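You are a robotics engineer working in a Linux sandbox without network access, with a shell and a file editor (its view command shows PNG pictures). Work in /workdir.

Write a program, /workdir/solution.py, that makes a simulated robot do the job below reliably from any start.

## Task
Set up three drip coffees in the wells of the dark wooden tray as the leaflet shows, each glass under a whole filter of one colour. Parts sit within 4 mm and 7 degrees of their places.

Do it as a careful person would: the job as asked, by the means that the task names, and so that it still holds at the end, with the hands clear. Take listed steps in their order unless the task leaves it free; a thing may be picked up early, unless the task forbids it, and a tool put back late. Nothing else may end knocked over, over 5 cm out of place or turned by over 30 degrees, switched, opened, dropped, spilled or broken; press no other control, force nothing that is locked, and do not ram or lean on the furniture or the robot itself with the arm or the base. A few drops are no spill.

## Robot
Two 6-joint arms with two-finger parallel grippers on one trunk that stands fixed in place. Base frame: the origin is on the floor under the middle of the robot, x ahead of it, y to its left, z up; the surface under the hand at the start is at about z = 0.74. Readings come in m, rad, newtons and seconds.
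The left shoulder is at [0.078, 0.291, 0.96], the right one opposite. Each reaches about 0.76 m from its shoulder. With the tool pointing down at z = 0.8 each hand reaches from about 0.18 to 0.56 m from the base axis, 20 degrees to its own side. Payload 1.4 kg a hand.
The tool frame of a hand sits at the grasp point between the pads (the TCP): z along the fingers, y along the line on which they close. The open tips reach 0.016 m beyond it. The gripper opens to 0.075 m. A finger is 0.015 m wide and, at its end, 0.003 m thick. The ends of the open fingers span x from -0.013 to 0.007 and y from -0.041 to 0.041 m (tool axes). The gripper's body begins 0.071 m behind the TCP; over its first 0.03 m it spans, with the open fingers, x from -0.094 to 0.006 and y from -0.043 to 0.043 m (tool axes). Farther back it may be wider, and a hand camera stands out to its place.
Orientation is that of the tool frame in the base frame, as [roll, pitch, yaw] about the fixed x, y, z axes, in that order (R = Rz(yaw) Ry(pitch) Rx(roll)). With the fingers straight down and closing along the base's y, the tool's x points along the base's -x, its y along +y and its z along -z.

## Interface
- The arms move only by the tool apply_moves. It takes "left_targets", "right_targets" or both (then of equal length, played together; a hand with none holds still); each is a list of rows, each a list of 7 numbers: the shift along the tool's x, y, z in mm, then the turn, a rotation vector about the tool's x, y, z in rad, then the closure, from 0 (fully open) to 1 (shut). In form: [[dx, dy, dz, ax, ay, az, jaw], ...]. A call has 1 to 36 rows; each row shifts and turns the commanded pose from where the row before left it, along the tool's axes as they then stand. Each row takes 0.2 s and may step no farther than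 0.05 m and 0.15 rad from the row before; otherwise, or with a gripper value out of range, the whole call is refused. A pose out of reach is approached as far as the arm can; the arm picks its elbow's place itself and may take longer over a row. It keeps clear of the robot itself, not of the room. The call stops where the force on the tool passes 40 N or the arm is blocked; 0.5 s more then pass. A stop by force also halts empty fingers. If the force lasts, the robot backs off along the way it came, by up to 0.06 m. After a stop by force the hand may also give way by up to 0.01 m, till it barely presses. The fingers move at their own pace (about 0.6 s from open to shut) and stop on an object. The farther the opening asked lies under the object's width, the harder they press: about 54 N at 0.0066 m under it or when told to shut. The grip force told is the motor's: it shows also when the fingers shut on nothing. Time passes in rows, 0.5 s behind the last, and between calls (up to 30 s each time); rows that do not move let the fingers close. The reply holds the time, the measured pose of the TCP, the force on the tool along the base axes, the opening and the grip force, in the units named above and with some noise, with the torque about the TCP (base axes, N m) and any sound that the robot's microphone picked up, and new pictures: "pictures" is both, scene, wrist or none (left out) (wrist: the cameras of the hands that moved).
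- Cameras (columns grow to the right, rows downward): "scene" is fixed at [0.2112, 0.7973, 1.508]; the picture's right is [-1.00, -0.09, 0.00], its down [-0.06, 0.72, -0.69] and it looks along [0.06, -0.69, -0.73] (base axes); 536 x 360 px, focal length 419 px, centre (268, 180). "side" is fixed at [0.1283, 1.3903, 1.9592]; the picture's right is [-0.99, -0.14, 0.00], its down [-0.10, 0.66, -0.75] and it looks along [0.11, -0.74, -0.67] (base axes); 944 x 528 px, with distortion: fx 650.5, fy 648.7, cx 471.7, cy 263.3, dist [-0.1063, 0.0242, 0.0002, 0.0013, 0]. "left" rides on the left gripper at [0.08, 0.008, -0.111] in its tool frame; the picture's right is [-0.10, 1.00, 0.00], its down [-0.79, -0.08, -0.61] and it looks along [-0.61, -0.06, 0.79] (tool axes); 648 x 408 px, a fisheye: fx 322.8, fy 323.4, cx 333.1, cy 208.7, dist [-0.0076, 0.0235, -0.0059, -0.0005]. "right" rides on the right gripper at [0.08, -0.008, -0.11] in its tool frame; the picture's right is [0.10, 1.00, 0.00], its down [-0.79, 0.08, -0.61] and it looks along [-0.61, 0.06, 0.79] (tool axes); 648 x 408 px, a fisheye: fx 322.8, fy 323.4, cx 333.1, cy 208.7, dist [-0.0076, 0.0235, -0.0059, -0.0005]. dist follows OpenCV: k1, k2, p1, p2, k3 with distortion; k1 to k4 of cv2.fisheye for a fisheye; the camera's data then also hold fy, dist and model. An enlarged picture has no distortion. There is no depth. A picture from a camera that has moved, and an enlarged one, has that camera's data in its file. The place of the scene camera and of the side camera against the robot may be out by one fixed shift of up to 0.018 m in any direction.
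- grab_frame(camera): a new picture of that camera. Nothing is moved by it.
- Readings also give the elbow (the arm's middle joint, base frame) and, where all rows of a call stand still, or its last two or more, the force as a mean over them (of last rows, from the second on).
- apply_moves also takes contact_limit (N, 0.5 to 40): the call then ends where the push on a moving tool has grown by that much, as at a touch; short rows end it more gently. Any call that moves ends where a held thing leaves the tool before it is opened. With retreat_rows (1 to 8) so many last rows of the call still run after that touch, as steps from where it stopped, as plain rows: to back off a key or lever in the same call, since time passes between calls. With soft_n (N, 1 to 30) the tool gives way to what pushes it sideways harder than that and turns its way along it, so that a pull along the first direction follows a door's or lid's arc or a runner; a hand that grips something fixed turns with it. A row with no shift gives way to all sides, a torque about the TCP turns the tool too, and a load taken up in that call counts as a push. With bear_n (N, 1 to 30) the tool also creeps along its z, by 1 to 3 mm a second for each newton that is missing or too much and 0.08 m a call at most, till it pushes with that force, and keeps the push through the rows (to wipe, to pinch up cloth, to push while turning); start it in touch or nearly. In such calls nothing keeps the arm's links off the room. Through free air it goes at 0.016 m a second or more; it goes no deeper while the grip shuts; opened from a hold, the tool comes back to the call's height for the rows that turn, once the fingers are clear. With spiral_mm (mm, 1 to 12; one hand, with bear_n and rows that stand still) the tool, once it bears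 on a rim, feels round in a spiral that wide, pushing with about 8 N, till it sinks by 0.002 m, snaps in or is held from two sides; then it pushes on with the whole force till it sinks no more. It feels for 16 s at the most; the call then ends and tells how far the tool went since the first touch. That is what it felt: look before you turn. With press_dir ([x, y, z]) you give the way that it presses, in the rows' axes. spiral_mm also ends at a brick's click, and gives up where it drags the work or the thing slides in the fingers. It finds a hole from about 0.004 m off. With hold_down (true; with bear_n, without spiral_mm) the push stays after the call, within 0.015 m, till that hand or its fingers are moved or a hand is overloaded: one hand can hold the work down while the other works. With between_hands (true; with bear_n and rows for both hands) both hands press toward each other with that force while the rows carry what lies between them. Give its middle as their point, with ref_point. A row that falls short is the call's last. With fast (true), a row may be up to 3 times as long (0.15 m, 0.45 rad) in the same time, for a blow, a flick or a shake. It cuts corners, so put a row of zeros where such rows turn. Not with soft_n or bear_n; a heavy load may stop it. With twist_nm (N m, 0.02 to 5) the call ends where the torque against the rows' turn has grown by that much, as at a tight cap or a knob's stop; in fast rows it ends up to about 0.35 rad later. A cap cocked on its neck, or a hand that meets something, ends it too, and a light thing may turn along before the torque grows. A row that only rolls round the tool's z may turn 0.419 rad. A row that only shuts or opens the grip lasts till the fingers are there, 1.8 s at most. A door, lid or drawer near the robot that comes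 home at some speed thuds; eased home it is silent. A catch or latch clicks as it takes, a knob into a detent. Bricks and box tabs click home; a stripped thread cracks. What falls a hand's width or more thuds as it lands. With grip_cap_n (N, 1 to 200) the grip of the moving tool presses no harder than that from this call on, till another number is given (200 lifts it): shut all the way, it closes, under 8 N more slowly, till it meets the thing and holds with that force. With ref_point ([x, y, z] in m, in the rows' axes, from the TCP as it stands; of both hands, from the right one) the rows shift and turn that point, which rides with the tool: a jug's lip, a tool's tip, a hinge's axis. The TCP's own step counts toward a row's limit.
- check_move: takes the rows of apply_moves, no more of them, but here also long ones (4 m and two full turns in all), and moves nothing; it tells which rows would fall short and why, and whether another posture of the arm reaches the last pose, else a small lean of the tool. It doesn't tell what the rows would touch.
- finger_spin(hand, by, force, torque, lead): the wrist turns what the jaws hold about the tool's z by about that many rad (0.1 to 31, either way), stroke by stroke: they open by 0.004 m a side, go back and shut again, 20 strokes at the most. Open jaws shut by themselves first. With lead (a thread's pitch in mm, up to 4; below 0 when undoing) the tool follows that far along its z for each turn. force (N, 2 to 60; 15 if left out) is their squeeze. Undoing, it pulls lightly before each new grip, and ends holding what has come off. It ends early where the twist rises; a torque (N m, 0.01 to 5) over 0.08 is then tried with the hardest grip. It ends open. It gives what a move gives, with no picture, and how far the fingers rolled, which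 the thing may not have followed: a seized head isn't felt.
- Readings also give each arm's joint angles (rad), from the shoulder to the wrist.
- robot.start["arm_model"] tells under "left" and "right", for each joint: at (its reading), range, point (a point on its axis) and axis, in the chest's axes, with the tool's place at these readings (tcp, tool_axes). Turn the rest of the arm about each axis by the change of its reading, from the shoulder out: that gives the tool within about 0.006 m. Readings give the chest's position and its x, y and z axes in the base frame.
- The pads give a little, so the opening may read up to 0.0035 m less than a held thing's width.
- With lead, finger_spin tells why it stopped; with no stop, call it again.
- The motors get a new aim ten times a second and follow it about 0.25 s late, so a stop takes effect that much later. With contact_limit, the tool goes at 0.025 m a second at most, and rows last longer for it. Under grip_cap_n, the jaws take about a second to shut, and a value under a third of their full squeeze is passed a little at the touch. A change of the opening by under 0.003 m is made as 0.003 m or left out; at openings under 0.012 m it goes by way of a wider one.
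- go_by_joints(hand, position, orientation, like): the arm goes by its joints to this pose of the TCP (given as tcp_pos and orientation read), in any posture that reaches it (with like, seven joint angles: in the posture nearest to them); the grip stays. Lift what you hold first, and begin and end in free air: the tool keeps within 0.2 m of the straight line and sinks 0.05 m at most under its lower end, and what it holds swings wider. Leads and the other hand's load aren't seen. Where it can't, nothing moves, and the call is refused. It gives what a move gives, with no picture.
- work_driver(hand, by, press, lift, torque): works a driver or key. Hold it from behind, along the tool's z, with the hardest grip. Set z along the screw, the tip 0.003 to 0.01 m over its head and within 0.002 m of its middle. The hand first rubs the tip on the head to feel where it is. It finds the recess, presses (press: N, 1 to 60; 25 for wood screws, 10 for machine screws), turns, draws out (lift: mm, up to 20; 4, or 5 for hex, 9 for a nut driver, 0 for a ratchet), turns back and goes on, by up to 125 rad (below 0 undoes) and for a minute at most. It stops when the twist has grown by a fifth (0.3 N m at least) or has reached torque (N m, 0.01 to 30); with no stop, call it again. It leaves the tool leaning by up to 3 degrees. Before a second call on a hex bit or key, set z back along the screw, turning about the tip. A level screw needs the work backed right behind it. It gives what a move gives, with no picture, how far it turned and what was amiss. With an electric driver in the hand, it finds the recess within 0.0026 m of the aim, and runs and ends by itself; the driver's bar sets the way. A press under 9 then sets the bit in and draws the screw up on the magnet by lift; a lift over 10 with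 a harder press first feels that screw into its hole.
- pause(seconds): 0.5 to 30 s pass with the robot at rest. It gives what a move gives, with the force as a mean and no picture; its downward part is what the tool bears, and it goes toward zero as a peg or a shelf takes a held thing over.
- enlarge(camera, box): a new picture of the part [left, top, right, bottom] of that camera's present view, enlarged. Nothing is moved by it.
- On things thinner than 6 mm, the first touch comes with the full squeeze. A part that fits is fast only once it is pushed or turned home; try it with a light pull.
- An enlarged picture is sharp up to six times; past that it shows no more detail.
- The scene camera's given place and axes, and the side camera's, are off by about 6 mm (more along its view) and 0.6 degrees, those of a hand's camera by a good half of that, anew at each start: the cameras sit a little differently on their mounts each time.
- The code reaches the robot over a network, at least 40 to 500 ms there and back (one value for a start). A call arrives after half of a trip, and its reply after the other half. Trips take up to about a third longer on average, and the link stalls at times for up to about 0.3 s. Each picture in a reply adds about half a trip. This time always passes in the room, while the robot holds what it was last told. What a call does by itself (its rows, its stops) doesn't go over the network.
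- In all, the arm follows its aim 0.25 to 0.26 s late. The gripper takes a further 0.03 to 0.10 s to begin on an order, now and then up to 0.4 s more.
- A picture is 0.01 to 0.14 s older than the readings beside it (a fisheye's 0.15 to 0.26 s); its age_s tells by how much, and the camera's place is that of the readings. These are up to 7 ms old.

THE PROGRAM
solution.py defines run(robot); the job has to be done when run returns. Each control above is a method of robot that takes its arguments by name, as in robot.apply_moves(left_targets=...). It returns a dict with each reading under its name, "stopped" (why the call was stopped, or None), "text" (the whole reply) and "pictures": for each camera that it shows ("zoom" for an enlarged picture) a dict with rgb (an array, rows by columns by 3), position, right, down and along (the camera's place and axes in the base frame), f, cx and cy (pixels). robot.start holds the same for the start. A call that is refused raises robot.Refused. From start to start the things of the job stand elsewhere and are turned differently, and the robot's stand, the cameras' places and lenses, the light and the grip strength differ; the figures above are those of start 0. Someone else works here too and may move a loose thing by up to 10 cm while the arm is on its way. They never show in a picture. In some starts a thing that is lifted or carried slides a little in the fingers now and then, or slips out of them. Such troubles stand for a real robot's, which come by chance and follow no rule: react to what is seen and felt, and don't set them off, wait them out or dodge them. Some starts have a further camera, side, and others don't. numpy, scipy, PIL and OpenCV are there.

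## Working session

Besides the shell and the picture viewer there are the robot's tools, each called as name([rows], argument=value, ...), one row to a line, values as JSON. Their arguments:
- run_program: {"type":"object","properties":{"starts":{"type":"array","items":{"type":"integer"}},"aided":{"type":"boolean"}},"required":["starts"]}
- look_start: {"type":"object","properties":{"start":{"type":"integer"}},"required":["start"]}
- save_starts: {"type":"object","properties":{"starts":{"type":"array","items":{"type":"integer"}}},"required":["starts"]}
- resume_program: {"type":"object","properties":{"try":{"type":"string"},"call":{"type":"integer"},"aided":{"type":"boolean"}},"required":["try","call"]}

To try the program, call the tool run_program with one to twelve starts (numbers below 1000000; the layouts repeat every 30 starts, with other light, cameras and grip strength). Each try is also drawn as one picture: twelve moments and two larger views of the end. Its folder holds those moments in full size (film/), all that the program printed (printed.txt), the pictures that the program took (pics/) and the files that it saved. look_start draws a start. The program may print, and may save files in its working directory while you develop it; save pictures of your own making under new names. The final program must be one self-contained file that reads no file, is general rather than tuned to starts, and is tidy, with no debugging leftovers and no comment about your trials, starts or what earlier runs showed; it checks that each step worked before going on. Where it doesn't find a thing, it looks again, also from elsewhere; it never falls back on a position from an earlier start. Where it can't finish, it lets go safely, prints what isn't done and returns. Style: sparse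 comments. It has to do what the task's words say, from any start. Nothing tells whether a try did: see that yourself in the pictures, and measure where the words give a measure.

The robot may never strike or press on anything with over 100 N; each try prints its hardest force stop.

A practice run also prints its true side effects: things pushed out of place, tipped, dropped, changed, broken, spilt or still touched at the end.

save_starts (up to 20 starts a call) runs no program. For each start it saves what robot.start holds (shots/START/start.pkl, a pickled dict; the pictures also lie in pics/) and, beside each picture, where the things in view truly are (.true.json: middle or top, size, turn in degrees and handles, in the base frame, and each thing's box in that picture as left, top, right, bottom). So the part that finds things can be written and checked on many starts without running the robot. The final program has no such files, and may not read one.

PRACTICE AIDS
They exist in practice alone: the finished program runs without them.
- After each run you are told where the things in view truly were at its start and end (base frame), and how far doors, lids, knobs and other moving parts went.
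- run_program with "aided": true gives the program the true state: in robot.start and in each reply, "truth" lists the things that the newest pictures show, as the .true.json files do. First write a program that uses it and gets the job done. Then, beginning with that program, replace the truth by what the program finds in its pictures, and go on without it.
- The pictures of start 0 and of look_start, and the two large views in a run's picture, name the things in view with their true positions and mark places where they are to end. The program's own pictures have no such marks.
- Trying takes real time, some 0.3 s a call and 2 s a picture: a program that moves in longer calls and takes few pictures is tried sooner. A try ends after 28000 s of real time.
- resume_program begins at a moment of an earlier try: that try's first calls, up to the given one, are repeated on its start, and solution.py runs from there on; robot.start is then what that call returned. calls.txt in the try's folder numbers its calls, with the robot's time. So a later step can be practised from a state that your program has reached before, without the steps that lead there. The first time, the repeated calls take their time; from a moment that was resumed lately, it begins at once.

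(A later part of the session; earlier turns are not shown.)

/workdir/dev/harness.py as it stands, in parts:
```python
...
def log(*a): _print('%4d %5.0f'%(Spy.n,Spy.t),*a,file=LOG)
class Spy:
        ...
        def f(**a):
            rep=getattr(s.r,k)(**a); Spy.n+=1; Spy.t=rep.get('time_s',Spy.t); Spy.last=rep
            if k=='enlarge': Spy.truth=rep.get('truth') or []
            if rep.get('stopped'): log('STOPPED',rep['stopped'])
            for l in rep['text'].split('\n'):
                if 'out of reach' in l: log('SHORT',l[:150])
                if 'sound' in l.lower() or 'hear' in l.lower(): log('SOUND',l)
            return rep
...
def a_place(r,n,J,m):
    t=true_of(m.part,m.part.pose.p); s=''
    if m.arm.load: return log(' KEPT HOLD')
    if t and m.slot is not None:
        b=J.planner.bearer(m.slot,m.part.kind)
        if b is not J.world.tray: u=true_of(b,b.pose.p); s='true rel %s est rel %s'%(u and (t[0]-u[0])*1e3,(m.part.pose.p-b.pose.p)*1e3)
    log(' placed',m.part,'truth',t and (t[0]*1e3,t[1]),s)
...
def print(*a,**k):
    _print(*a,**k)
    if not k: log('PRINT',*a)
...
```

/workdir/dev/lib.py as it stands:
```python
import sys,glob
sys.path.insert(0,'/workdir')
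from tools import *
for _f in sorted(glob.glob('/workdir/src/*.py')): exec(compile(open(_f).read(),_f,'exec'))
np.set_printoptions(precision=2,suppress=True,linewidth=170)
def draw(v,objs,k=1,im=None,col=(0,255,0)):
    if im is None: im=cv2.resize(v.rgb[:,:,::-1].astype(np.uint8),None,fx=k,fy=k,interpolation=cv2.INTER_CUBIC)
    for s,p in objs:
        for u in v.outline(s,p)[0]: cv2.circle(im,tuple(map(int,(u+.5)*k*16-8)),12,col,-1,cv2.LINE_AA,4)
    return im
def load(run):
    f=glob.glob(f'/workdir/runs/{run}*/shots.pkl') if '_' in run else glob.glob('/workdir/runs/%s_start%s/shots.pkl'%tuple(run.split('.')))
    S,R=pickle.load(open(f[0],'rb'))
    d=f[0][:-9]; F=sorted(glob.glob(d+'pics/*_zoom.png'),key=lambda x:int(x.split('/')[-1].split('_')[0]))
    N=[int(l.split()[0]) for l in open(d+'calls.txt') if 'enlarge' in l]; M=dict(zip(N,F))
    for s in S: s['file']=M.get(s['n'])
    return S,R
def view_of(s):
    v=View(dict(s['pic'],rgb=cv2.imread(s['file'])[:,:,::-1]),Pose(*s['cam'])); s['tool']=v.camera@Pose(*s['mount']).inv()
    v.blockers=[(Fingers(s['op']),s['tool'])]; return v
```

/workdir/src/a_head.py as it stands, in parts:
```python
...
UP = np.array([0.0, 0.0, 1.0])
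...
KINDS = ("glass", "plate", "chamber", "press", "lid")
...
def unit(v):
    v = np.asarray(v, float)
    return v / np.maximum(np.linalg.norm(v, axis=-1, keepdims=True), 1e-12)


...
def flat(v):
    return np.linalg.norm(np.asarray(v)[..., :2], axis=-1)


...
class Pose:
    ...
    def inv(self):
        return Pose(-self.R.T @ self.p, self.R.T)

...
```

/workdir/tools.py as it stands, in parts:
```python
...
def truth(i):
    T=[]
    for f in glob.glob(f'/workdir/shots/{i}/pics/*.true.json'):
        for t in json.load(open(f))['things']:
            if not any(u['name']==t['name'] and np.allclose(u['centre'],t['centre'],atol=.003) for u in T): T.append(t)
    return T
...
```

run_program(starts=[210,211,212,213,214,215,216,217,218,219,220,221])

```text
start 210: the program ran to its end; ended at 1354 s after 888 calls; force stops 0; side effects: none; picture: runs/031_start210/film.png
truly, at the start (base frame, m): coffee tray middle [0.412, 0.048, 0.749], turned 95.0 degrees; coffee glass middle [0.273, 0.281, 0.779], turned 164.0 degrees; red filter plate middle [0.349, 0.43, 0.772], turned -89.0 degrees; red filter chamber middle [0.484, -0.232, 0.768], turned -47.0 degrees; red filter press middle [0.203, -0.113, 0.756], turned 118.0 degrees; red filter lid middle [0.318, -0.391, 0.754], turned 46.0 degrees; coffee glass middle [0.622, 0.258, 0.779], turned 136.0 degrees; gold filter plate middle [0.469, 0.432, 0.772], turned -89.0 degrees; gold filter chamber middle [0.294, -0.162, 0.768], turned 87.0 degrees; gold filter press middle [0.235, 0.042, 0.756], turned 26.0 degrees; gold filter lid middle [0.312, -0.272, 0.754], turned -101.0 degrees; coffee glass middle [0.501, 0.32, 0.779], turned -112.0 degrees; blue filter plate middle [0.229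, 0.427, 0.772], turned -89.0 degrees; blue filter chamber middle [0.535, -0.045, 0.768], turned 101.0 degrees; blue filter press middle [0.252, 0.171, 0.756], turned 96.0 degrees; blue filter lid middle [0.534, -0.369, 0.754], turned 118.0 degrees
truly, at the end (base frame, m): coffee tray middle [0.412, 0.048, 0.749], turned 95.0 degrees; coffee glass middle [0.412, 0.047, 0.79], turned 167.0 degrees; red filter plate middle [0.402, 0.163, 0.831], turned -132.0 degrees; red filter chamber middle [0.402, 0.164, 0.859], turned 0.0 degrees; red filter press middle [0.403, 0.164, 0.869], turned 100.0 degrees; red filter lid middle [0.403, 0.165, 0.895], turned 154.0 degrees; coffee glass middle [0.422, -0.068, 0.79], turned 95.0 degrees; gold filter plate middle [0.413, 0.047, 0.831], turned -143.0 degrees; gold filter chamber middle [0.414, 0.048, 0.859], turned 110.0 degrees; gold filter press middle [0.414, 0.048, 0.869], turned 24.0 degrees; gold filter lid middle [0.415, 0.049, 0.895], turned -97.0 degrees; coffee glass middle [0.402, 0.162, 0.79], turned -137.0 degrees; blue filter plate middle [0.422, -0.067, 0.831], turned -115.0 degrees; blue filter chamber middle [0.423, -0.067, 0.859], turned 128.0 degrees; blue filter press middle [0.423, -0.067, 0.869], turned 49.0 degrees; blue filter lid middle [0.423, -0.066, 0.895], turned 148.0 degrees
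The three coffees are set up.
no truth
calls 887 sim 1353.0 real 959

start 211: the program ran to its end; ended at 1183 s after 823 calls; force stops 0; side effects: none; picture: runs/031_start211/film.png
truly, at the start (base frame, m): coffee tray middle [0.413, -0.046, 0.749], turned -91.0 degrees; coffee glass middle [0.332, 0.237, 0.779], turned 64.0 degrees; red filter plate middle [0.451, 0.421, 0.772], turned -92.0 degrees; red filter chamber middle [0.582, -0.238, 0.768], turned 79.0 degrees; red filter press middle [0.575, 0.008, 0.756], turned -167.0 degrees; red filter lid middle [0.286, -0.486, 0.754], turned 41.0 degrees; coffee glass middle [0.553, 0.287, 0.779], turned -23.0 degrees; gold filter plate middle [0.571, 0.416, 0.772], turned -92.0 degrees; gold filter chamber middle [0.533, -0.111, 0.768], turned -95.0 degrees; gold filter press middle [0.305, -0.114, 0.756], turned -24.0 degrees; gold filter lid middle [0.409, -0.305, 0.754], turned -71.0 degrees; coffee glass middle [0.585, 0.12, 0.779], turned 141.0 degrees; blue filter plate middle [0.331, 0.426, 0.772], turned -92.0 degrees; blue filter chamber middle [0.533, -0.352, 0.768], turned 79.0 degrees; blue filter press middle [0.282, -0.004, 0.756], turned -176.0 degrees; blue filter lid middle [0.409, -0.425, 0.754], turned -105.0 degrees
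truly, at the end (base frame, m): coffee tray middle [0.413, -0.046, 0.749], turned -91.0 degrees; coffee glass middle [0.415, 0.068, 0.79], turned 44.0 degrees; red filter plate middle [0.415, 0.069, 0.831], turned -143.0 degrees; red filter chamber middle [0.415, 0.068, 0.859], turned 117.0 degrees; red filter press middle [0.414, 0.068, 0.869], turned -147.0 degrees; red filter lid middle [0.415, 0.068, 0.895], turned 149.0 degrees; coffee glass middle [0.413, -0.046, 0.79], turned -63.0 degrees; gold filter plate middle [0.414, -0.045, 0.831], turned -160.0 degrees; gold filter chamber middle [0.414, -0.044, 0.859], turned -46.0 degrees; gold filter press middle [0.415, -0.044, 0.869], turned -37.0 degrees; gold filter lid middle [0.415, -0.043, 0.895], turned -34.0 degrees; coffee glass middle [0.413, -0.162, 0.79], turned 107.0 degrees; blue filter plate middle [0.412, -0.162, 0.831], turned 178.0 degrees; blue filter chamber middle [0.412, -0.161, 0.859], turned 95.0 degrees; blue filter press middle [0.412, -0.161, 0.869], turned 141.0 degrees; blue filter lid middle [0.411, -0.161, 0.895], turned -63.0 degrees
The three coffees are set up.
no truth
calls 822 sim 1182.1 real 892

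start 212: the program ran to its end; ended at 1186 s after 897 calls; force stops 0; side effects: none; picture: runs/031_start212/film.png
truly, at the start (base frame, m): coffee tray middle [0.43, -0.05, 0.749], turned -90.0 degrees; coffee glass middle [0.544, 0.249, 0.779], turned -2.0 degrees; red filter plate middle [0.445, 0.382, 0.772], turned -105.0 degrees; red filter chamber middle [0.517, -0.298, 0.768], turned 87.0 degrees; red filter press middle [0.573, -0.09, 0.756], turned 165.0 degrees; red filter lid middle [0.62, -0.389, 0.754], turned 33.0 degrees; coffee glass middle [0.32, 0.208, 0.779], turned 60.0 degrees; gold filter plate middle [0.561, 0.351, 0.772], turned -105.0 degrees; gold filter chamber middle [0.278, -0.043, 0.768], turned -27.0 degrees; gold filter press middle [0.547, -0.197, 0.756], turned -41.0 degrees; gold filter lid middle [0.316, -0.181, 0.754], turned -14.0 degrees; coffee glass middle [0.534, 0.066, 0.779], turned 96.0 degrees; blue filter plate middle [0.329, 0.413, 0.772], turned -105.0 degrees; blue filter chamber middle [0.375, -0.313, 0.768], turned 54.0 degrees; blue filter press middle [0.307, 0.092, 0.756], turned -136.0 degrees; blue filter lid middle [0.443, -0.454, 0.754], turned -112.0 degrees
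truly, at the end (base frame, m): coffee tray middle [0.43, -0.05, 0.749], turned -90.0 degrees; coffee glass middle [0.43, -0.051, 0.79], turned -41.0 degrees; red filter plate middle [0.43, 0.066, 0.831], turned -149.0 degrees; red filter chamber middle [0.43, 0.066, 0.859], turned 131.0 degrees; red filter press middle [0.431, 0.067, 0.869], turned 153.0 degrees; red filter lid middle [0.431, 0.066, 0.895], turned 86.0 degrees; coffee glass middle [0.43, 0.065, 0.79], turned 47.0 degrees; gold filter plate middle [0.43, -0.05, 0.831], turned -159.0 degrees; gold filter chamber middle [0.431, -0.05, 0.859], turned -42.0 degrees; gold filter press middle [0.431, -0.049, 0.869], turned -77.0 degrees; gold filter lid middle [0.432, -0.049, 0.895], turned -51.0 degrees; coffee glass middle [0.429, -0.165, 0.79], turned 68.0 degrees; blue filter plate middle [0.43, -0.165, 0.831], turned 168.0 degrees; blue filter chamber middle [0.431, -0.164, 0.859], turned 76.0 degrees; blue filter press middle [0.432, -0.164, 0.869], turned -173.0 degrees; blue filter lid middle [0.431, -0.164, 0.895], turned -70.0 degrees
The three coffees are set up.
no truth
calls 896 sim 1185.6 real 905

start 213: the program ran to its end; ended at 1441 s after 1179 calls; force stops 0; side effects: none; picture: runs/031_start213/film.png
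truly, at the start (base frame, m): coffee tray middle [0.523, -0.03, 0.749], turned -86.0 degrees; coffee glass middle [0.376, 0.156, 0.779], turned -75.0 degrees; red filter plate middle [0.514, 0.357, 0.772], turned -89.0 degrees; red filter chamber middle [0.545, -0.303, 0.768], turned 176.0 degrees; red filter press middle [0.682, -0.02, 0.756], turned -71.0 degrees; red filter lid middle [0.408, -0.433, 0.754], turned 102.0 degrees; coffee glass middle [0.639, 0.245, 0.779], turned 153.0 degrees; gold filter plate middle [0.634, 0.36, 0.772], turned -89.0 degrees; gold filter chamber middle [0.36, -0.292, 0.768], turned 88.0 degrees; gold filter press middle [0.376, -0.08, 0.756], turned -172.0 degrees; gold filter lid middle [0.793, -0.374, 0.754], turned -131.0 degrees; coffee glass middle [0.381, 0.057, 0.779], turned 68.0 degrees; blue filter plate middle [0.394, 0.355, 0.772], turned -89.0 degrees; blue filter chamber middle [0.505, -0.449, 0.768], turned -80.0 degrees; blue filter press middle [0.684, -0.143, 0.756], turned -118.0 degrees; blue filter lid middle [0.45, -0.295, 0.754], turned -77.0 degrees
truly, at the end (base frame, m): coffee tray middle [0.523, -0.03, 0.749], turned -86.0 degrees; coffee glass middle [0.515, 0.084, 0.79], turned -76.0 degrees; red filter plate middle [0.515, 0.085, 0.831], turned -122.0 degrees; red filter chamber middle [0.516, 0.086, 0.859], turned -143.0 degrees; red filter press middle [0.517, 0.086, 0.869], turned -25.0 degrees; red filter lid middle [0.515, 0.086, 0.895], turned 164.0 degrees; coffee glass middle [0.522, -0.031, 0.79], turned 117.0 degrees; gold filter plate middle [0.522, -0.03, 0.831], turned -126.0 degrees; gold filter chamber middle [0.523, -0.029, 0.859], turned 117.0 degrees; gold filter press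 middle [0.524, -0.029, 0.869], turned -177.0 degrees; gold filter lid middle [0.524, -0.029, 0.895], turned -61.0 degrees; coffee glass middle [0.531, -0.146, 0.79], turned 38.0 degrees; blue filter plate middle [0.531, -0.145, 0.831], turned -157.0 degrees; blue filter chamber middle [0.531, -0.144, 0.859], turned -43.0 degrees; blue filter press middle [0.531, -0.145, 0.869], turned -103.0 degrees; blue filter lid middle [0.531, -0.144, 0.895], turned -59.0 degrees
The three coffees are set up.
no truth
calls 1178 sim 1440.5 real 1054

start 214: the program ran to its end; ended at 1236 s after 1002 calls; force stops 0; side effects: none; picture: runs/031_start214/film.png
truly, at the start (base frame, m): coffee tray middle [0.525, -0.032, 0.749], turned -89.0 degrees; coffee glass middle [0.36, 0.237, 0.779], turned -52.0 degrees; red filter plate middle [0.515, 0.344, 0.772], turned -97.0 degrees; red filter chamber middle [0.656, -0.082, 0.768], turned -141.0 degrees; red filter press middle [0.371, -0.091, 0.756], turned -141.0 degrees; red filter lid middle [0.495, -0.446, 0.754], turned 109.0 degrees; coffee glass middle [0.524, 0.232, 0.779], turned -83.0 degrees; gold filter plate middle [0.634, 0.328, 0.772], turned -97.0 degrees; gold filter chamber middle [0.386, -0.405, 0.768], turned -143.0 degrees; gold filter press middle [0.418, -0.252, 0.756], turned -81.0 degrees; gold filter lid middle [0.695, -0.376, 0.754], turned -47.0 degrees; coffee glass middle [0.642, 0.121, 0.779], turned 14.0 degrees; blue filter plate middle [0.396, 0.359, 0.772], turned -97.0 degrees; blue filter chamber middle [0.443, -0.577, 0.768], turned -171.0 degrees; blue filter press middle [0.41, 0.104, 0.756], turned -72.0 degrees; blue filter lid middle [0.512, -0.278,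 0.754], turned 138.0 degrees
truly, at the end (base frame, m): coffee tray middle [0.525, -0.032, 0.749], turned -89.0 degrees; coffee glass middle [0.521, 0.083, 0.79], turned -66.0 degrees; red filter plate middle [0.522, 0.082, 0.831], turned -128.0 degrees; red filter chamber middle [0.522, 0.082, 0.859], turned -148.0 degrees; red filter press middle [0.523, 0.082, 0.869], turned -115.0 degrees; red filter lid middle [0.522, 0.083, 0.895], turned 166.0 degrees; coffee glass middle [0.525, -0.033, 0.79], turned -111.0 degrees; gold filter plate middle [0.525, -0.032, 0.831], turned -135.0 degrees; gold filter chamber middle [0.526, -0.031, 0.859], turned -95.0 degrees; gold filter press middle [0.526, -0.03, 0.869], turned -58.0 degrees; gold filter lid middle [0.527, -0.031, 0.895], turned -11.0 degrees; coffee glass middle [0.529, -0.147, 0.79], turned -35.0 degrees; blue filter plate middle [0.53, -0.146, 0.831], turned -179.0 degrees; blue filter chamber middle [0.53, -0.146, 0.859], turned -117.0 degrees; blue filter press middle [0.53, -0.146, 0.869], turned -103.0 degrees; blue filter lid middle [0.53, -0.145, 0.895], turned 154.0 degrees
The three coffees are set up.
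no truth
calls 1001 sim 1235.9 real 959

start 215: the program ran to its end; ended at 1437 s after 1155 calls; force stops 0; side effects: none; picture: runs/031_start215/film.png
truly, at the start (base frame, m): coffee tray middle [0.541, 0.14, 0.749], turned -89.0 degrees; coffee glass middle [0.412, 0.218, 0.779], turned -132.0 degrees; red filter plate middle [0.533, 0.518, 0.772], turned -93.0 degrees; red filter chamber middle [0.677, 0.094, 0.768], turned -71.0 degrees; red filter press middle [0.427, 0.118, 0.756], turned -59.0 degrees; red filter lid middle [0.465, -0.235, 0.754], turned 65.0 degrees; coffee glass middle [0.535, 0.399, 0.779], turned 143.0 degrees; gold filter plate middle [0.653, 0.513, 0.772], turned -93.0 degrees; gold filter chamber middle [0.393, 0.002, 0.768], turned 5.0 degrees; gold filter press middle [0.436, -0.136, 0.756], turned 66.0 degrees; gold filter lid middle [0.572, -0.283, 0.754], turned 125.0 degrees; coffee glass middle [0.677, 0.411, 0.779], turned 154.0 degrees; blue filter plate middle [0.414, 0.524, 0.772], turned -93.0 degrees; blue filter chamber middle [0.541, -0.12, 0.768], turned -82.0 degrees; blue filter press middle [0.408, 0.396, 0.756], turned -19.0 degrees; blue filter lid middle [0.631, -0.186, 0.754], turned -1.0 degrees
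truly, at the end (base frame, m): coffee tray middle [0.541, 0.14, 0.749], turned -89.0 degrees; coffee glass middle [0.54, 0.255, 0.79], turned -124.0 degrees; red filter plate middle [0.54, 0.255, 0.831], turned -120.0 degrees; red filter chamber middle [0.54, 0.255, 0.859], turned 22.0 degrees; red filter press middle [0.54, 0.256, 0.869], turned -15.0 degrees; red filter lid middle [0.54, 0.255, 0.895], turned 133.0 degrees; coffee glass middle [0.542, 0.139, 0.79], turned 112.0 degrees; gold filter plate middle [0.542, 0.14, 0.831], turned -134.0 degrees; gold filter chamber middle [0.543, 0.14, 0.859], turned 28.0 degrees; gold filter press middle [0.544, 0.14, 0.869], turned 97.0 degrees; gold filter lid middle [0.543, 0.141, 0.895], turned -178.0 degrees; coffee glass middle [0.543, 0.025, 0.79], turned 113.0 degrees; blue filter plate middle [0.543, 0.025, 0.831], turned -155.0 degrees; blue filter chamber middle [0.544, 0.026, 0.859], turned -68.0 degrees; blue filter press middle [0.544, 0.026, 0.869], turned -64.0 degrees; blue filter lid middle [0.544, 0.026, 0.895], turned 22.0 degrees
The three coffees are set up.
no truth
calls 1154 sim 1437.2 real 1087

start 216: the program ran to its end; ended at 1319 s after 828 calls; force stops 0; side effects: none; picture: runs/031_start216/film.png
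truly, at the start (base frame, m): coffee tray middle [0.484, -0.055, 0.749], turned -91.0 degrees; coffee glass middle [0.599, 0.245, 0.779], turned 167.0 degrees; red filter plate middle [0.529, 0.345, 0.772], turned -81.0 degrees; red filter chamber middle [0.61, -0.085, 0.768], turned -179.0 degrees; red filter press middle [0.298, 0.019, 0.756], turned -55.0 degrees; red filter lid middle [0.615, -0.434, 0.754], turned -150.0 degrees; coffee glass middle [0.379, -0.008, 0.779], turned -3.0 degrees; gold filter plate middle [0.647, 0.363, 0.772], turned -81.0 degrees; gold filter chamber middle [0.351, -0.292, 0.768], turned -27.0 degrees; gold filter press middle [0.342, -0.1, 0.756], turned -44.0 degrees; gold filter lid middle [0.611, -0.322, 0.754], turned -118.0 degrees; coffee glass middle [0.612, 0.091, 0.779], turned 106.0 degrees; blue filter plate middle [0.41, 0.326, 0.772], turned -81.0 degrees; blue filter chamber middle [0.375, -0.395, 0.768], turned -139.0 degrees; blue filter press middle [0.361, 0.107, 0.756], turned -51.0 degrees; blue filter lid middle [0.475, -0.315, 0.754], turned -20.0 degrees
truly, at the end (base frame, m): coffee tray middle [0.484, -0.055, 0.749], turned -91.0 degrees; coffee glass middle [0.488, 0.059, 0.79], turned 143.0 degrees; red filter plate middle [0.487, 0.059, 0.831], turned -117.0 degrees; red filter chamber middle [0.487, 0.06, 0.859], turned 154.0 degrees; red filter press middle [0.487, 0.059, 0.869], turned -23.0 degrees; red filter lid middle [0.487, 0.061, 0.895], turned -96.0 degrees; coffee glass middle [0.482, -0.171, 0.79], turned -29.0 degrees; gold filter plate middle [0.485, -0.055, 0.831], turned -127.0 degrees; gold filter chamber middle [0.486, -0.054, 0.859], turned 3.0 degrees; gold filter press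 middle [0.485, -0.055, 0.869], turned -49.0 degrees; gold filter lid middle [0.486, -0.053, 0.895], turned -85.0 degrees; coffee glass middle [0.485, -0.056, 0.79], turned 86.0 degrees; blue filter plate middle [0.483, -0.17, 0.831], turned -138.0 degrees; blue filter chamber middle [0.482, -0.17, 0.859], turned -105.0 degrees; blue filter press middle [0.483, -0.169, 0.869], turned -88.0 degrees; blue filter lid middle [0.482, -0.169, 0.895], turned -1.0 degrees
The three coffees are set up.
no truth
calls 827 sim 1317.8 real 922

start 217: the program ran to its end; ended at 1082 s after 856 calls; force stops 0; side effects: none; picture: runs/031_start217/film.png
truly, at the start (base frame, m): coffee tray middle [0.426, -0.017, 0.749], turned -90.0 degrees; coffee glass middle [0.556, 0.093, 0.779], turned 148.0 degrees; red filter plate middle [0.405, 0.385, 0.772], turned -92.0 degrees; red filter chamber middle [0.409, -0.272, 0.768], turned -167.0 degrees; red filter press middle [0.559, -0.009, 0.756], turned -55.0 degrees; red filter lid middle [0.294, -0.29, 0.754], turned 55.0 degrees; coffee glass middle [0.304, 0.138, 0.779], turned 119.0 degrees; gold filter plate middle [0.525, 0.381, 0.772], turned -92.0 degrees; gold filter chamber middle [0.401, -0.422, 0.768], turned 170.0 degrees; gold filter press middle [0.296, -0.138, 0.756], turned -95.0 degrees; gold filter lid middle [0.551, -0.304, 0.754], turned -35.0 degrees; coffee glass middle [0.672, 0.289, 0.779], turned -10.0 degrees; blue filter plate middle [0.286, 0.389, 0.772], turned -92.0 degrees; blue filter chamber middle [0.435, -0.521, 0.768], turned -140.0 degrees; blue filter press middle [0.406, 0.215, 0.756], turned -67.0 degrees; blue filter lid middle [0.534, -0.129, 0.754],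 turned -91.0 degrees
truly, at the end (base frame, m): coffee tray middle [0.426, -0.017, 0.749], turned -90.0 degrees; coffee glass middle [0.425, -0.018, 0.79], turned 118.0 degrees; red filter plate middle [0.427, 0.099, 0.831], turned -135.0 degrees; red filter chamber middle [0.426, 0.099, 0.859], turned -124.0 degrees; red filter press middle [0.427, 0.1, 0.869], turned -84.0 degrees; red filter lid middle [0.426, 0.1, 0.895], turned 42.0 degrees; coffee glass middle [0.428, 0.097, 0.79], turned 123.0 degrees; gold filter plate middle [0.425, -0.016, 0.831], turned -143.0 degrees; gold filter chamber middle [0.425, -0.016, 0.859], turned -132.0 degrees; gold filter press middle [0.425, -0.016, 0.869], turned -104.0 degrees; gold filter lid middle [0.425, -0.015, 0.895], turned 4.0 degrees; coffee glass middle [0.425, -0.133, 0.79], turned -60.0 degrees; blue filter plate middle [0.425, -0.134, 0.831], turned 162.0 degrees; blue filter chamber middle [0.426, -0.133, 0.859], turned -84.0 degrees; blue filter press middle [0.426, -0.132, 0.869], turned -104.0 degrees; blue filter lid middle [0.425, -0.133, 0.895], turned -142.0 degrees
The three coffees are set up.
no truth
calls 855 sim 1081.7 real 849

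start 218: the program ran to its end; ended at 1151 s after 923 calls; force stops 0; side effects: none; picture: runs/031_start218/film.png
truly, at the start (base frame, m): coffee tray middle [0.389, 0.073, 0.749], turned -84.0 degrees; coffee glass middle [0.513, 0.327, 0.779], turned 110.0 degrees; red filter plate middle [0.401, 0.439, 0.772], turned -87.0 degrees; red filter chamber middle [0.63, -0.421, 0.768], turned 2.0 degrees; red filter press middle [0.538, 0.163, 0.756], turned -165.0 degrees; red filter lid middle [0.338, -0.374, 0.754], turned 24.0 degrees; coffee glass middle [0.489, 0.572, 0.779], turned -109.0 degrees; gold filter plate middle [0.521, 0.444, 0.772], turned -87.0 degrees; gold filter chamber middle [0.371, -0.21, 0.768], turned -26.0 degrees; gold filter press middle [0.573, -0.197, 0.756], turned -64.0 degrees; gold filter lid middle [0.526, -0.416, 0.754], turned -117.0 degrees; coffee glass middle [0.41, 0.334, 0.779], turned 153.0 degrees; blue filter plate middle [0.281, 0.434, 0.772], turned -87.0 degrees; blue filter chamber middle [0.579, 0.004, 0.768], turned -171.0 degrees; blue filter press middle [0.247, 0.202, 0.756], turned 133.0 degrees; blue filter lid middle [0.579, -0.307, 0.754], turned -123.0 degrees
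truly, at the end (base frame, m): coffee tray middle [0.389, 0.073, 0.749], turned -84.0 degrees; coffee glass middle [0.389, 0.073, 0.79], turned 72.0 degrees; red filter plate middle [0.377, 0.188, 0.831], turned -128.0 degrees; red filter chamber middle [0.378, 0.187, 0.859], turned 70.0 degrees; red filter press middle [0.378, 0.187, 0.869], turned -110.0 degrees; red filter lid middle [0.377, 0.188, 0.895], turned 119.0 degrees; coffee glass middle [0.402, -0.041, 0.79], turned -151.0 degrees; gold filter plate middle [0.389, 0.074, 0.831], turned -139.0 degrees; gold filter chamber middle [0.389, 0.075, 0.859], turned 7.0 degrees; gold filter press middle [0.389, 0.075, 0.869], turned -15.0 degrees; gold filter lid middle [0.39, 0.075, 0.895], turned -66.0 degrees; coffee glass middle [0.376, 0.187, 0.79], turned 123.0 degrees; blue filter plate middle [0.402, -0.04, 0.831], turned 174.0 degrees; blue filter chamber middle [0.403, -0.041, 0.859], turned -172.0 degrees; blue filter press middle [0.403, -0.041, 0.869], turned 172.0 degrees; blue filter lid middle [0.403, -0.04, 0.895], turned -85.0 degrees
The three coffees are set up.
no truth
calls 922 sim 1150.2 real 893

start 219: the program ran to its end; ended at 1405 s after 1083 calls; force stops 0; side effects: none; picture: runs/031_start219/film.png
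truly, at the start (base frame, m): coffee tray middle [0.513, 0.028, 0.749], turned 69.0 degrees; coffee glass middle [0.313, 0.278, 0.779], turned 175.0 degrees; red filter plate middle [0.561, 0.43, 0.772], turned -81.0 degrees; red filter chamber middle [0.411, -0.346, 0.768], turned 120.0 degrees; red filter press middle [0.331, -0.051, 0.756], turned 137.0 degrees; red filter lid middle [0.549, -0.222, 0.754], turned 31.0 degrees; coffee glass middle [0.413, 0.306, 0.779], turned 80.0 degrees; gold filter plate middle [0.68, 0.449, 0.772], turned -81.0 degrees; gold filter chamber middle [0.435, -0.217, 0.768], turned -164.0 degrees; gold filter press middle [0.341, -0.213, 0.756], turned 163.0 degrees; gold filter lid middle [0.48, -0.453, 0.754], turned 30.0 degrees; coffee glass middle [0.576, 0.323, 0.779], turned -25.0 degrees; blue filter plate middle [0.443, 0.411, 0.772], turned -81.0 degrees; blue filter chamber middle [0.692, -0.271, 0.768], turned -46.0 degrees; blue filter press middle [0.332, 0.107, 0.756], turned -76.0 degrees; blue filter lid middle [0.593, -0.491, 0.754], turned -145.0 degrees
truly, at the end (base frame, m): coffee tray middle [0.513, 0.028, 0.749], turned 69.0 degrees; coffee glass middle [0.471, -0.08, 0.79], turned -178.0 degrees; red filter plate middle [0.553, 0.137, 0.831], turned -112.0 degrees; red filter chamber middle [0.553, 0.137, 0.859], turned -132.0 degrees; red filter press middle [0.553, 0.136, 0.869], turned 171.0 degrees; red filter lid middle [0.554, 0.136, 0.895], turned 89.0 degrees; coffee glass middle [0.554, 0.137, 0.79], turned 60.0 degrees; gold filter plate middle [0.512, 0.029, 0.831], turned -121.0 degrees; gold filter chamber middle [0.513, 0.03, 0.859], turned -134.0 degrees; gold filter press middle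 [0.513, 0.03, 0.869], turned -166.0 degrees; gold filter lid middle [0.512, 0.03, 0.895], turned 86.0 degrees; coffee glass middle [0.512, 0.028, 0.79], turned -59.0 degrees; blue filter plate middle [0.47, -0.08, 0.831], turned -134.0 degrees; blue filter chamber middle [0.471, -0.079, 0.859], turned 12.0 degrees; blue filter press middle [0.471, -0.079, 0.869], turned -105.0 degrees; blue filter lid middle [0.471, -0.078, 0.895], turned -97.0 degrees
The three coffees are set up.
no truth
calls 1082 sim 1404.2 real 1037

start 220: the program ran to its end; ended at 1246 s after 1030 calls; force stops 0; side effects: none; picture: runs/031_start220/film.png
truly, at the start (base frame, m): coffee tray middle [0.533, -0.019, 0.749], turned 98.0 degrees; coffee glass middle [0.367, 0.071, 0.779], turned -85.0 degrees; red filter plate middle [0.498, 0.393, 0.772], turned -98.0 degrees; red filter chamber middle [0.661, -0.324, 0.768], turned 8.0 degrees; red filter press middle [0.405, -0.139, 0.756], turned 67.0 degrees; red filter lid middle [0.305, -0.295, 0.754], turned -159.0 degrees; coffee glass middle [0.367, 0.188, 0.779], turned -100.0 degrees; gold filter plate middle [0.617, 0.377, 0.772], turned -98.0 degrees; gold filter chamber middle [0.268, -0.198, 0.768], turned -156.0 degrees; gold filter press middle [0.357, -0.017, 0.756], turned 164.0 degrees; gold filter lid middle [0.478, -0.465, 0.754], turned 167.0 degrees; coffee glass middle [0.526, 0.242, 0.779], turned -2.0 degrees; blue filter plate middle [0.379, 0.409, 0.772], turned -98.0 degrees; blue filter chamber middle [0.352, -0.415, 0.768], turned -23.0 degrees; blue filter press middle [0.271, 0.05, 0.756], turned 147.0 degrees; blue filter lid middle [0.473, -0.294, 0.754], turned -95.0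 degrees
truly, at the end (base frame, m): coffee tray middle [0.533, -0.019, 0.749], turned 98.0 degrees; coffee glass middle [0.519, 0.095, 0.79], turned -71.0 degrees; red filter plate middle [0.518, 0.096, 0.831], turned -135.0 degrees; red filter chamber middle [0.518, 0.096, 0.859], turned 51.0 degrees; red filter press middle [0.519, 0.096, 0.869], turned 95.0 degrees; red filter lid middle [0.517, 0.097, 0.895], turned -116.0 degrees; coffee glass middle [0.55, -0.132, 0.79], turned -145.0 degrees; gold filter plate middle [0.536, -0.019, 0.831], turned -139.0 degrees; gold filter chamber middle [0.535, -0.018, 0.859], turned -110.0 degrees; gold filter press middle [0.535, -0.019, 0.869], turned 151.0 degrees; gold filter lid middle [0.535, -0.018, 0.895], turned -141.0 degrees; coffee glass middle [0.535, -0.02, 0.79], turned -29.0 degrees; blue filter plate middle [0.55, -0.133, 0.831], turned 177.0 degrees; blue filter chamber middle [0.552, -0.134, 0.859], turned 18.0 degrees; blue filter press middle [0.552, -0.134, 0.869], turned 95.0 degrees; blue filter lid middle [0.551, -0.135, 0.895], turned -77.0 degrees
The three coffees are set up.
no truth
calls 1029 sim 1245.6 real 960

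start 221: the program ran to its end; ended at 1094 s after 903 calls; force stops 0; side effects: none; picture: runs/031_start221/film.png
truly, at the start (base frame, m): coffee tray middle [0.43, -0.05, 0.749], turned -90.0 degrees; coffee glass middle [0.577, 0.063, 0.779], turned -102.0 degrees; red filter plate middle [0.417, 0.385, 0.772], turned -79.0 degrees; red filter chamber middle [0.526, -0.318, 0.768], turned -6.0 degrees; red filter press middle [0.234, -0.25, 0.756], turned 52.0 degrees; red filter lid middle [0.321, -0.509, 0.754], turned -32.0 degrees; coffee glass middle [0.403, 0.201, 0.779], turned 57.0 degrees; gold filter plate middle [0.534, 0.407, 0.772], turned -79.0 degrees; gold filter chamber middle [0.623, -0.448, 0.768], turned -6.0 degrees; gold filter press middle [0.558, -0.182, 0.756], turned -96.0 degrees; gold filter lid middle [0.3, -0.372, 0.754], turned 37.0 degrees; coffee glass middle [0.551, 0.237, 0.779], turned -36.0 degrees; blue filter plate middle [0.299, 0.363, 0.772], turned -79.0 degrees; blue filter chamber middle [0.632, -0.258, 0.768], turned 101.0 degrees; blue filter press middle [0.277, -0.147, 0.756], turned 65.0 degrees; blue filter lid middle [0.452, -0.485, 0.754], turned -82.0 degrees
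truly, at the end (base frame, m): coffee tray middle [0.43, -0.05, 0.749], turned -90.0 degrees; coffee glass middle [0.431, -0.166, 0.79], turned -129.0 degrees; red filter plate middle [0.432, 0.065, 0.831], turned -125.0 degrees; red filter chamber middle [0.431, 0.065, 0.859], turned 39.0 degrees; red filter press middle [0.432, 0.065, 0.869], turned 116.0 degrees; red filter lid middle [0.431, 0.067, 0.895], turned 62.0 degrees; coffee glass middle [0.431, 0.064, 0.79], turned 41.0 degrees; gold filter plate middle [0.431, -0.05, 0.831], turned -136.0 degrees; gold filter chamber middle [0.431, -0.048, 0.859], turned 22.0 degrees; gold filter press middle [0.431, -0.048, 0.869], turned -133.0 degrees; gold filter lid middle [0.432, -0.048, 0.895], turned 121.0 degrees; coffee glass middle [0.43, -0.051, 0.79], turned -77.0 degrees; blue filter plate middle [0.43, -0.166, 0.831], turned 168.0 degrees; blue filter chamber middle [0.43, -0.165, 0.859], turned 118.0 degrees; blue filter press middle [0.43, -0.166, 0.869], turned 27.0 degrees; blue filter lid middle [0.431, -0.165, 0.895], turned -36.0 degrees
The three coffees are set up.
no truth
calls 902 sim 1094.1 real 892
```

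```bash
cd /workdir; ls runs/031_start210 runs/031_start210/film; head -c 600 runs/031_start210/printed.txt; for s in 210 211 212 213 214 215 216 217 218 219 220 221; do echo "== $s"; grep -h "PRINT Tr\|HUNT\|KEPT\|INSPECT\|lower False\|SOUND\|STOPPED\|SHORT\|picked False\|spot \[\|DRAW" runs/031_start$s/log.txt | cut -c1-130; done
```

```text
runs/031_start210:
calls.txt
film
film.png
log.txt
pics
printed.txt
shots.pkl
solution.py

runs/031_start210/film:
00_0s.png
01_34s.png
02_116s.png
03_170s.png
04_237s.png
05_328s.png
06_505s.png
07_692s.png
08_852s.png
09_1007s.png
10_1243s.png
11_1354s.png
The three coffees are set up.
no truth
calls 887 sim 1353.0 real 959
== 210
 357   556  picked False open 74.9
 520   800   lower False 20 off [0.6 0.9 5.7] turn [ 0.2 -0.1  0.1] spare 37 F [-1.4 -1.9 -1.8]
== 211
== 212
  51    74 HUNT gold plate blue chamber
 141   250  picked False open 73.3
== 213
 109   169   lower False 17 off [ 2.0 -1.7  8.9] turn [-0.2 -0.4 -0.0] spare 60 F [ 0.3  0.4 -0.8]
 112   172  KEPT HOLD
 199   273 PICK red press right tilt 0.9 cost 3.6 slot None spot [0.4 0.0 0.7]
 245   344  picked False open 72.9
 430   547 PICK blue plate left tilt 0.5 cost 0.5 slot None spot [ 0.4 -0.2  0.7]
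 801   996   lower False 22 off [ 1.0 -1.1 32.7] turn [ 0.0  0.0 -0.2] spare 48 F [-0.9 -1.2  1.1]
 804  1000  KEPT HOLD
 841  1034 PICK blue press right tilt 0.8 cost 2.3 slot None spot [ 0.6 -0.3  0.7]
1046  1263 DRAW IN gold lid right 4.133021928977722 [-3.8 -0.6 34.3] [-0.0  0.9 -0.4]
1063  1292 HUNT gold lid
1069  1304 PICK gold lid right tilt 0.9 cost 3.1 slot None spot [ 0.6 -0.3  0.7]
== 214
 177   236 PICK clear glass left tilt 0.7 cost 1.0 slot None spot [0.4 0.0 0.7]
 370   467 PICK blue plate left tilt 0.3 cost 0.2 slot None spot [0.4 0.0 0.7]
 564   698 PICK red chamber right tilt 0.8 cost 4.4 slot None spot [0.4 0.2 0.7]
== 215
  51    69 HUNT clear glass gold plate
 101   186 HUNT gold plate
 148   269 HUNT gold plate
 610   786 PICK red chamber left tilt 1.0 cost 5.4 slot None spot [0.5 0.4 0.7]
 945  1174 PICK red lid right tilt 0.3 cost 0.1 slot None spot [ 0.4 -0.0  0.7]
1045  1298 PICK gold lid right tilt 0.3 cost 0.4 slot None spot [ 0.4 -0.1  0.7]
== 216
== 217
== 218
  56   115  picked False open 74.9
 623   782  INSPECT gold press True 6 
== 219
 436   566  picked False open 74.6
 436   566 PICK red chamber right tilt 0.4 cost 0.5 slot None spot [0.3 0.2 0.7]
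 549   716 PICK blue chamber right tilt 0.9 cost 2.8 slot None spot [ 0.4 -0.2  0.7]
 956  1218 PICK red lid right tilt 0.3 cost 0.6 slot None spot [0.4 0.1 0.7]
== 220
  51    66 HUNT red chamber
 114   181  picked False open 75.0
 246   331  KEPT HOLD
 393   489 PICK blue plate left tilt 0.3 cost 0.3 slot None spot [0.4 0.1 0.7]
 845  1011  INSPECT gold press True 8 
== 221
 496   608  picked False open 74.8
 496   608 HUNT gold chamber
```

View /workdir/runs/031_start213/film.png

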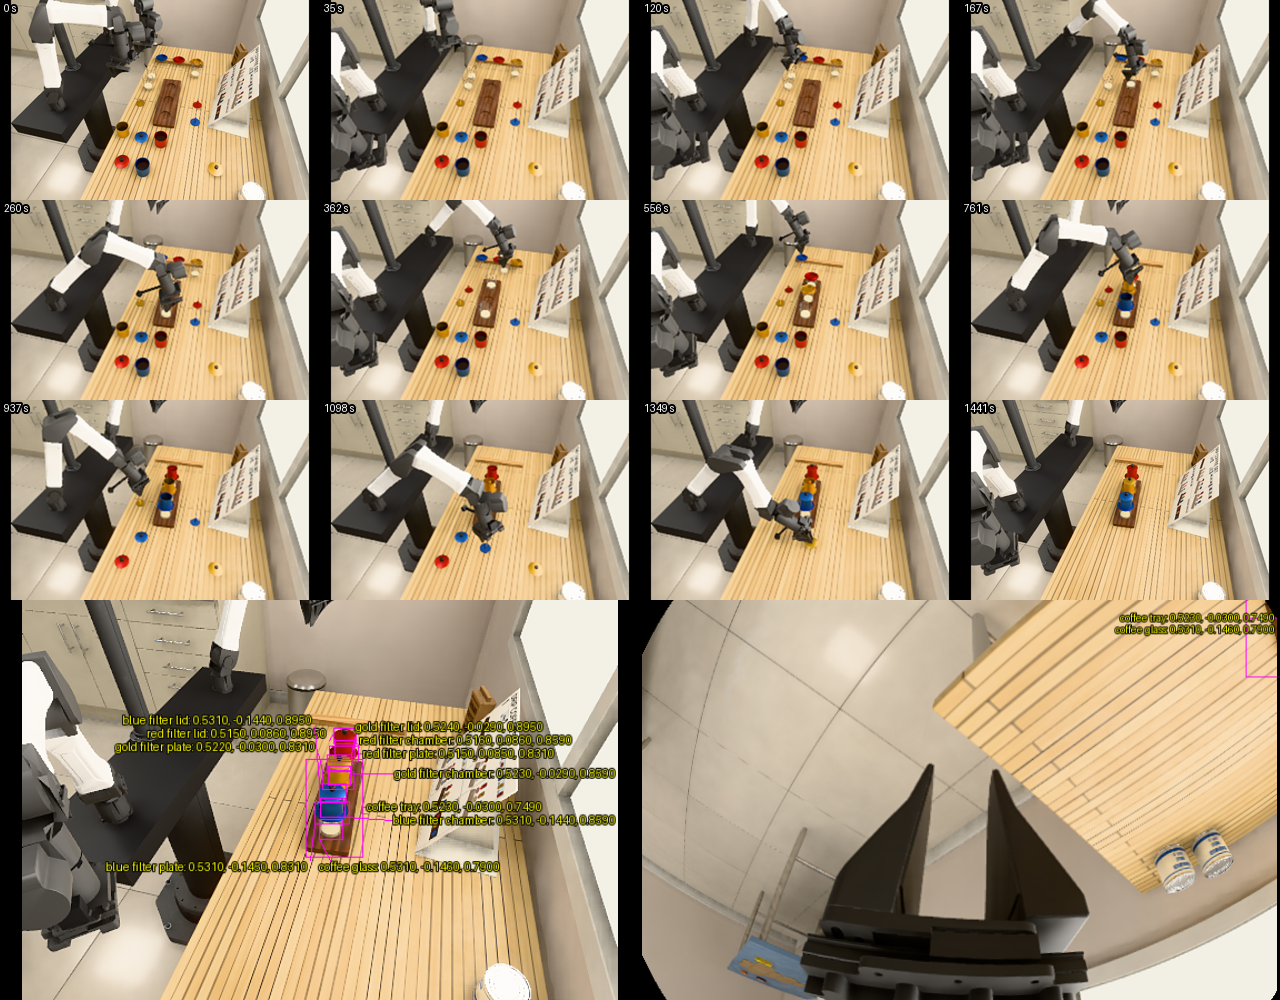

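```bash
cd /workdir && cat > dev/bias.py <<'E'
from lib import *
import re,collections
D=collections.defaultdict(list); W=collections.defaultdict(list)
for d in sorted(sum([glob.glob(f'/workdir/runs/{r}_*') for r in sys.argv[1:]],[])):
    try: S,_=pickle.load(open(d+'/shots.pkl','rb'))
    except Exception: continue
    for l in open(d+'/log.txt'):
        m=re.match(r'\s*(\d+)\s+\d+\s+placed (\w+) (\w+) truth.*true rel \[(.*?)\] est rel \[(.*?)\]',l)
        if not m: continue
        n=int(m[1]); s=[s for s in S if s['n']<=n and s['load']][-1]
        tool=Pose(*s['cam'])@Pose(*s['mount']).inv(); h=unit(np.cross(tool.R[:,1],UP)); Rh=np.array([h[:2],[-h[1],h[0]]])
        t,e=np.array(m[4].split(),float)[:2],np.array(m[5].split(),float)[:2]
        if flat(t-e)<6: D[m[3],s['hand']].append(np.r_[Rh@(t-e),Rh@t])
    T=S[-1]['truth']
for k in sorted(D,key=lambda k:(KINDS.index(k[0]),k[1])):
    a=np.array(D[k]); print(k,len(a),'true-est',a[:,:2].mean(0),a[:,:2].std(0),' true rel',a[:,2:].mean(0),a[:,2:].std(0))
E
cd dev && python3 bias.py 019 020 021 022 023 024 025 027; ls ../runs | cut -c1-3 | uniq -c | tr '\n' ' '; grep -h VERDICT ../runs/0{19,20,21,22,23,24,25,27}_*/printed.txt | grep " ok" | awk '{print $NF}' | sort -n | tr '\n' ' '
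```

```text
('plate', 'left') 105 true-est [-0.66 -0.12] [0.42 0.41]  true rel [-0.31 -0.41] [0.68 0.65]
('plate', 'right') 2 true-est [-0.89  0.36] [0.21 0.17]  true rel [-0.17 -0.47] [0.17 0.47]
('chamber', 'left') 20 true-est [ 0.84 -0.14] [0.6  0.58]  true rel [0.4  0.57] [0.79 0.83]
('chamber', 'right') 84 true-est [0.97 0.23] [0.64 0.53]  true rel [0.46 0.36] [0.69 0.72]
('press', 'left') 59 true-est [-0.08  0.29] [0.88 0.74]  true rel [0.14 0.14] [0.82 0.69]
('press', 'right') 42 true-est [ 0.39 -0.21] [0.67 0.64]  true rel [ 0.51 -0.06] [0.64 0.61]
('lid', 'left') 15 true-est [-0.81  0.01] [0.65 0.37]  true rel [-0.39  0.15] [0.73 0.54]
('lid', 'right') 84 true-est [-0.76 -0.01] [0.61 0.53]  true rel [0.08 0.18] [0.77 0.72]
      1 003       1 004       1 005       1 006       1 007       4 008       2 009       2 010       1 011       1 012      12 013       1 014       1 015       1 016       3 017       2 018      12 019      12 020       1 021       1 022       1 023       1 024      12 025       3 026       2 027       2 028       2 029       6 030      12 031 2.0 2.0 2.0 2.2 2.2 2.2 2.2 2.2 2.2 2.4 2.5 2.8 2.8 2.8 2.8 2.9 3.0 3.0 3.0 3.0 3.2 3.2 3.2 3.6 3.7 
```

```bash
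cd /workdir && cat > dev/bias2.py <<'E'
from lib import *
import re,collections
D=collections.defaultdict(list)
for d in sorted(sum([glob.glob(f'/workdir/runs/{r}_*') for r in sys.argv[1:]],[])):
    try: S,_=pickle.load(open(d+'/shots.pkl','rb'))
    except Exception: continue
    for l in open(d+'/log.txt'):
        m=re.match(r'\s*(\d+)\s+\d+\s+placed (\w+) (\w+) truth \(array\(\[(.*?)\]',l)
        if not m: continue
        n=int(m[1]); s=[s for s in S if s['n']<=n and s['load']][-1]; s2=[s for s in S if s['n']<=n][-1]
        tray=[t for s_ in S if s_['n']<=n for t in s_['truth'] if 'tray' in t['name']][-1]
        tool=Pose(*s['cam'])@Pose(*s['mount']).inv(); h=unit(np.cross(tool.R[:,1],UP))[:2]; sd=1 if s['hand']=='left' else -1
        Rh=np.array([h,[-h[1]*sd,h[0]*sd]]); p=np.array(m[4].split(','),float)[:2]
        a=np.radians(tray['yaw']); wells=[np.array(tray['centre'][:2])*1e3+k*115*np.array([np.cos(a),np.sin(a)]) for k in(-1,0,1)]
        w=min(wells,key=lambda w:flat(w-p))
        if flat(w-p)>5: continue
        kind=m[3]; bk={'glass':None,'plate':'glass','chamber':'plate','press':'chamber','lid':'chamber'}[kind]
        tb=[np.array(t['centre'][:2])*1e3 for t in s['truth'] if t['name'].split()[-1]==bk]; tb=min(tb,key=lambda q:flat(q-w)) if tb else w
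        if flat(tb-w)>5: continue
        et=[q for q in s['parts'] if q[0]=='tray'][0]; ew=min([(et[2]+k*.115*et[3][:,0])[:2]*1e3 for k in(-1,0,1)],key=lambda q:flat(q-w))
        eb=min([q[2][:2]*1e3 for q in s['parts'] if q[0]==bk],key=lambda q:flat(q-w)) if bk else ew
        held=(tool@Pose(*s['load'][2:])).p[:2]*1e3
        D[kind].append(np.r_[Rh@(p-w),Rh@(tb-w),Rh@(eb-ew),Rh@(held-eb),Rh@(p-tb)])
for k in KINDS:
    a=np.array(D[k]); f=lambda v:'%s±%s'%(v.mean(0),v.std(0))
    print(k,len(a),'\n   true part-well',f(a[:,:2]),' true bearer-well',f(a[:,2:4]),' est bearer-well',f(a[:,4:6]),'\n   est held-bearer',f(a[:,6:8]),' true part-bearer',f(a[:,8:]),' slope est/true bearer',[round(np.polyfit(a[:,4+i],a[:,2+i],1)[0],2) for i in(0,1)] if k!='glass' else '')
E
cd dev && python3 bias2.py 019 020 021 022 023 024 025 027
```

```text
glass 107 
   true part-well [ 0.53 -0.29]±[0.92 0.69]  true bearer-well [0. 0.]±[0. 0.]  est bearer-well [0. 0.]±[0. 0.] 
   est held-bearer [ 0.01 -0.22]±[0.78 0.46]  true part-bearer [ 0.53 -0.29]±[0.92 0.69]  slope est/true bearer 
plate 107 
   true part-well [ 0.2  -0.76]±[0.88 0.9 ]  true bearer-well [ 0.5  -0.37]±[0.86 0.72]  est bearer-well [ 0.33 -0.38]±[0.76 0.59] 
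   est held-bearer [ 0.05 -0.21]±[0.62 0.51]  true part-bearer [-0.3  -0.39]±[0.68 0.65]  slope est/true bearer [np.float64(0.95), np.float64(0.95)]
chamber 104 
   true part-well [ 0.55 -0.08]±[0.99 0.91]  true bearer-well [0.13 0.09]±[0.95 0.86]  est bearer-well [-0.04  0.25]±[0.9  0.91] 
   est held-bearer [-0.61 -0.07]±[0.71 0.67]  true part-bearer [ 0.42 -0.17]±[0.72 0.83]  slope est/true bearer [np.float64(0.64), np.float64(0.64)]
press 101 
   true part-well [1.22 0.45]±[1.4  1.17]  true bearer-well [1.1  0.28]±[1.19 0.98]  est bearer-well [-0.59  0.47]±[1.   0.88] 
   est held-bearer [0.23 0.18]±[0.97 0.5 ]  true part-bearer [0.12 0.17]±[1.1  0.71]  slope est/true bearer [np.float64(0.65), np.float64(0.73)]
lid 99 
   true part-well [0.78 0.19]±[1.37 1.05]  true bearer-well [0.86 0.27]±[1.23 0.97]  est bearer-well [-0.4   0.47]±[1.16 0.94] 
   est held-bearer [ 0.54 -0.14]±[0.73 0.58]  true part-bearer [-0.08 -0.09]±[0.85 0.66]  slope est/true bearer [np.float64(0.68), np.float64(0.61)]
```

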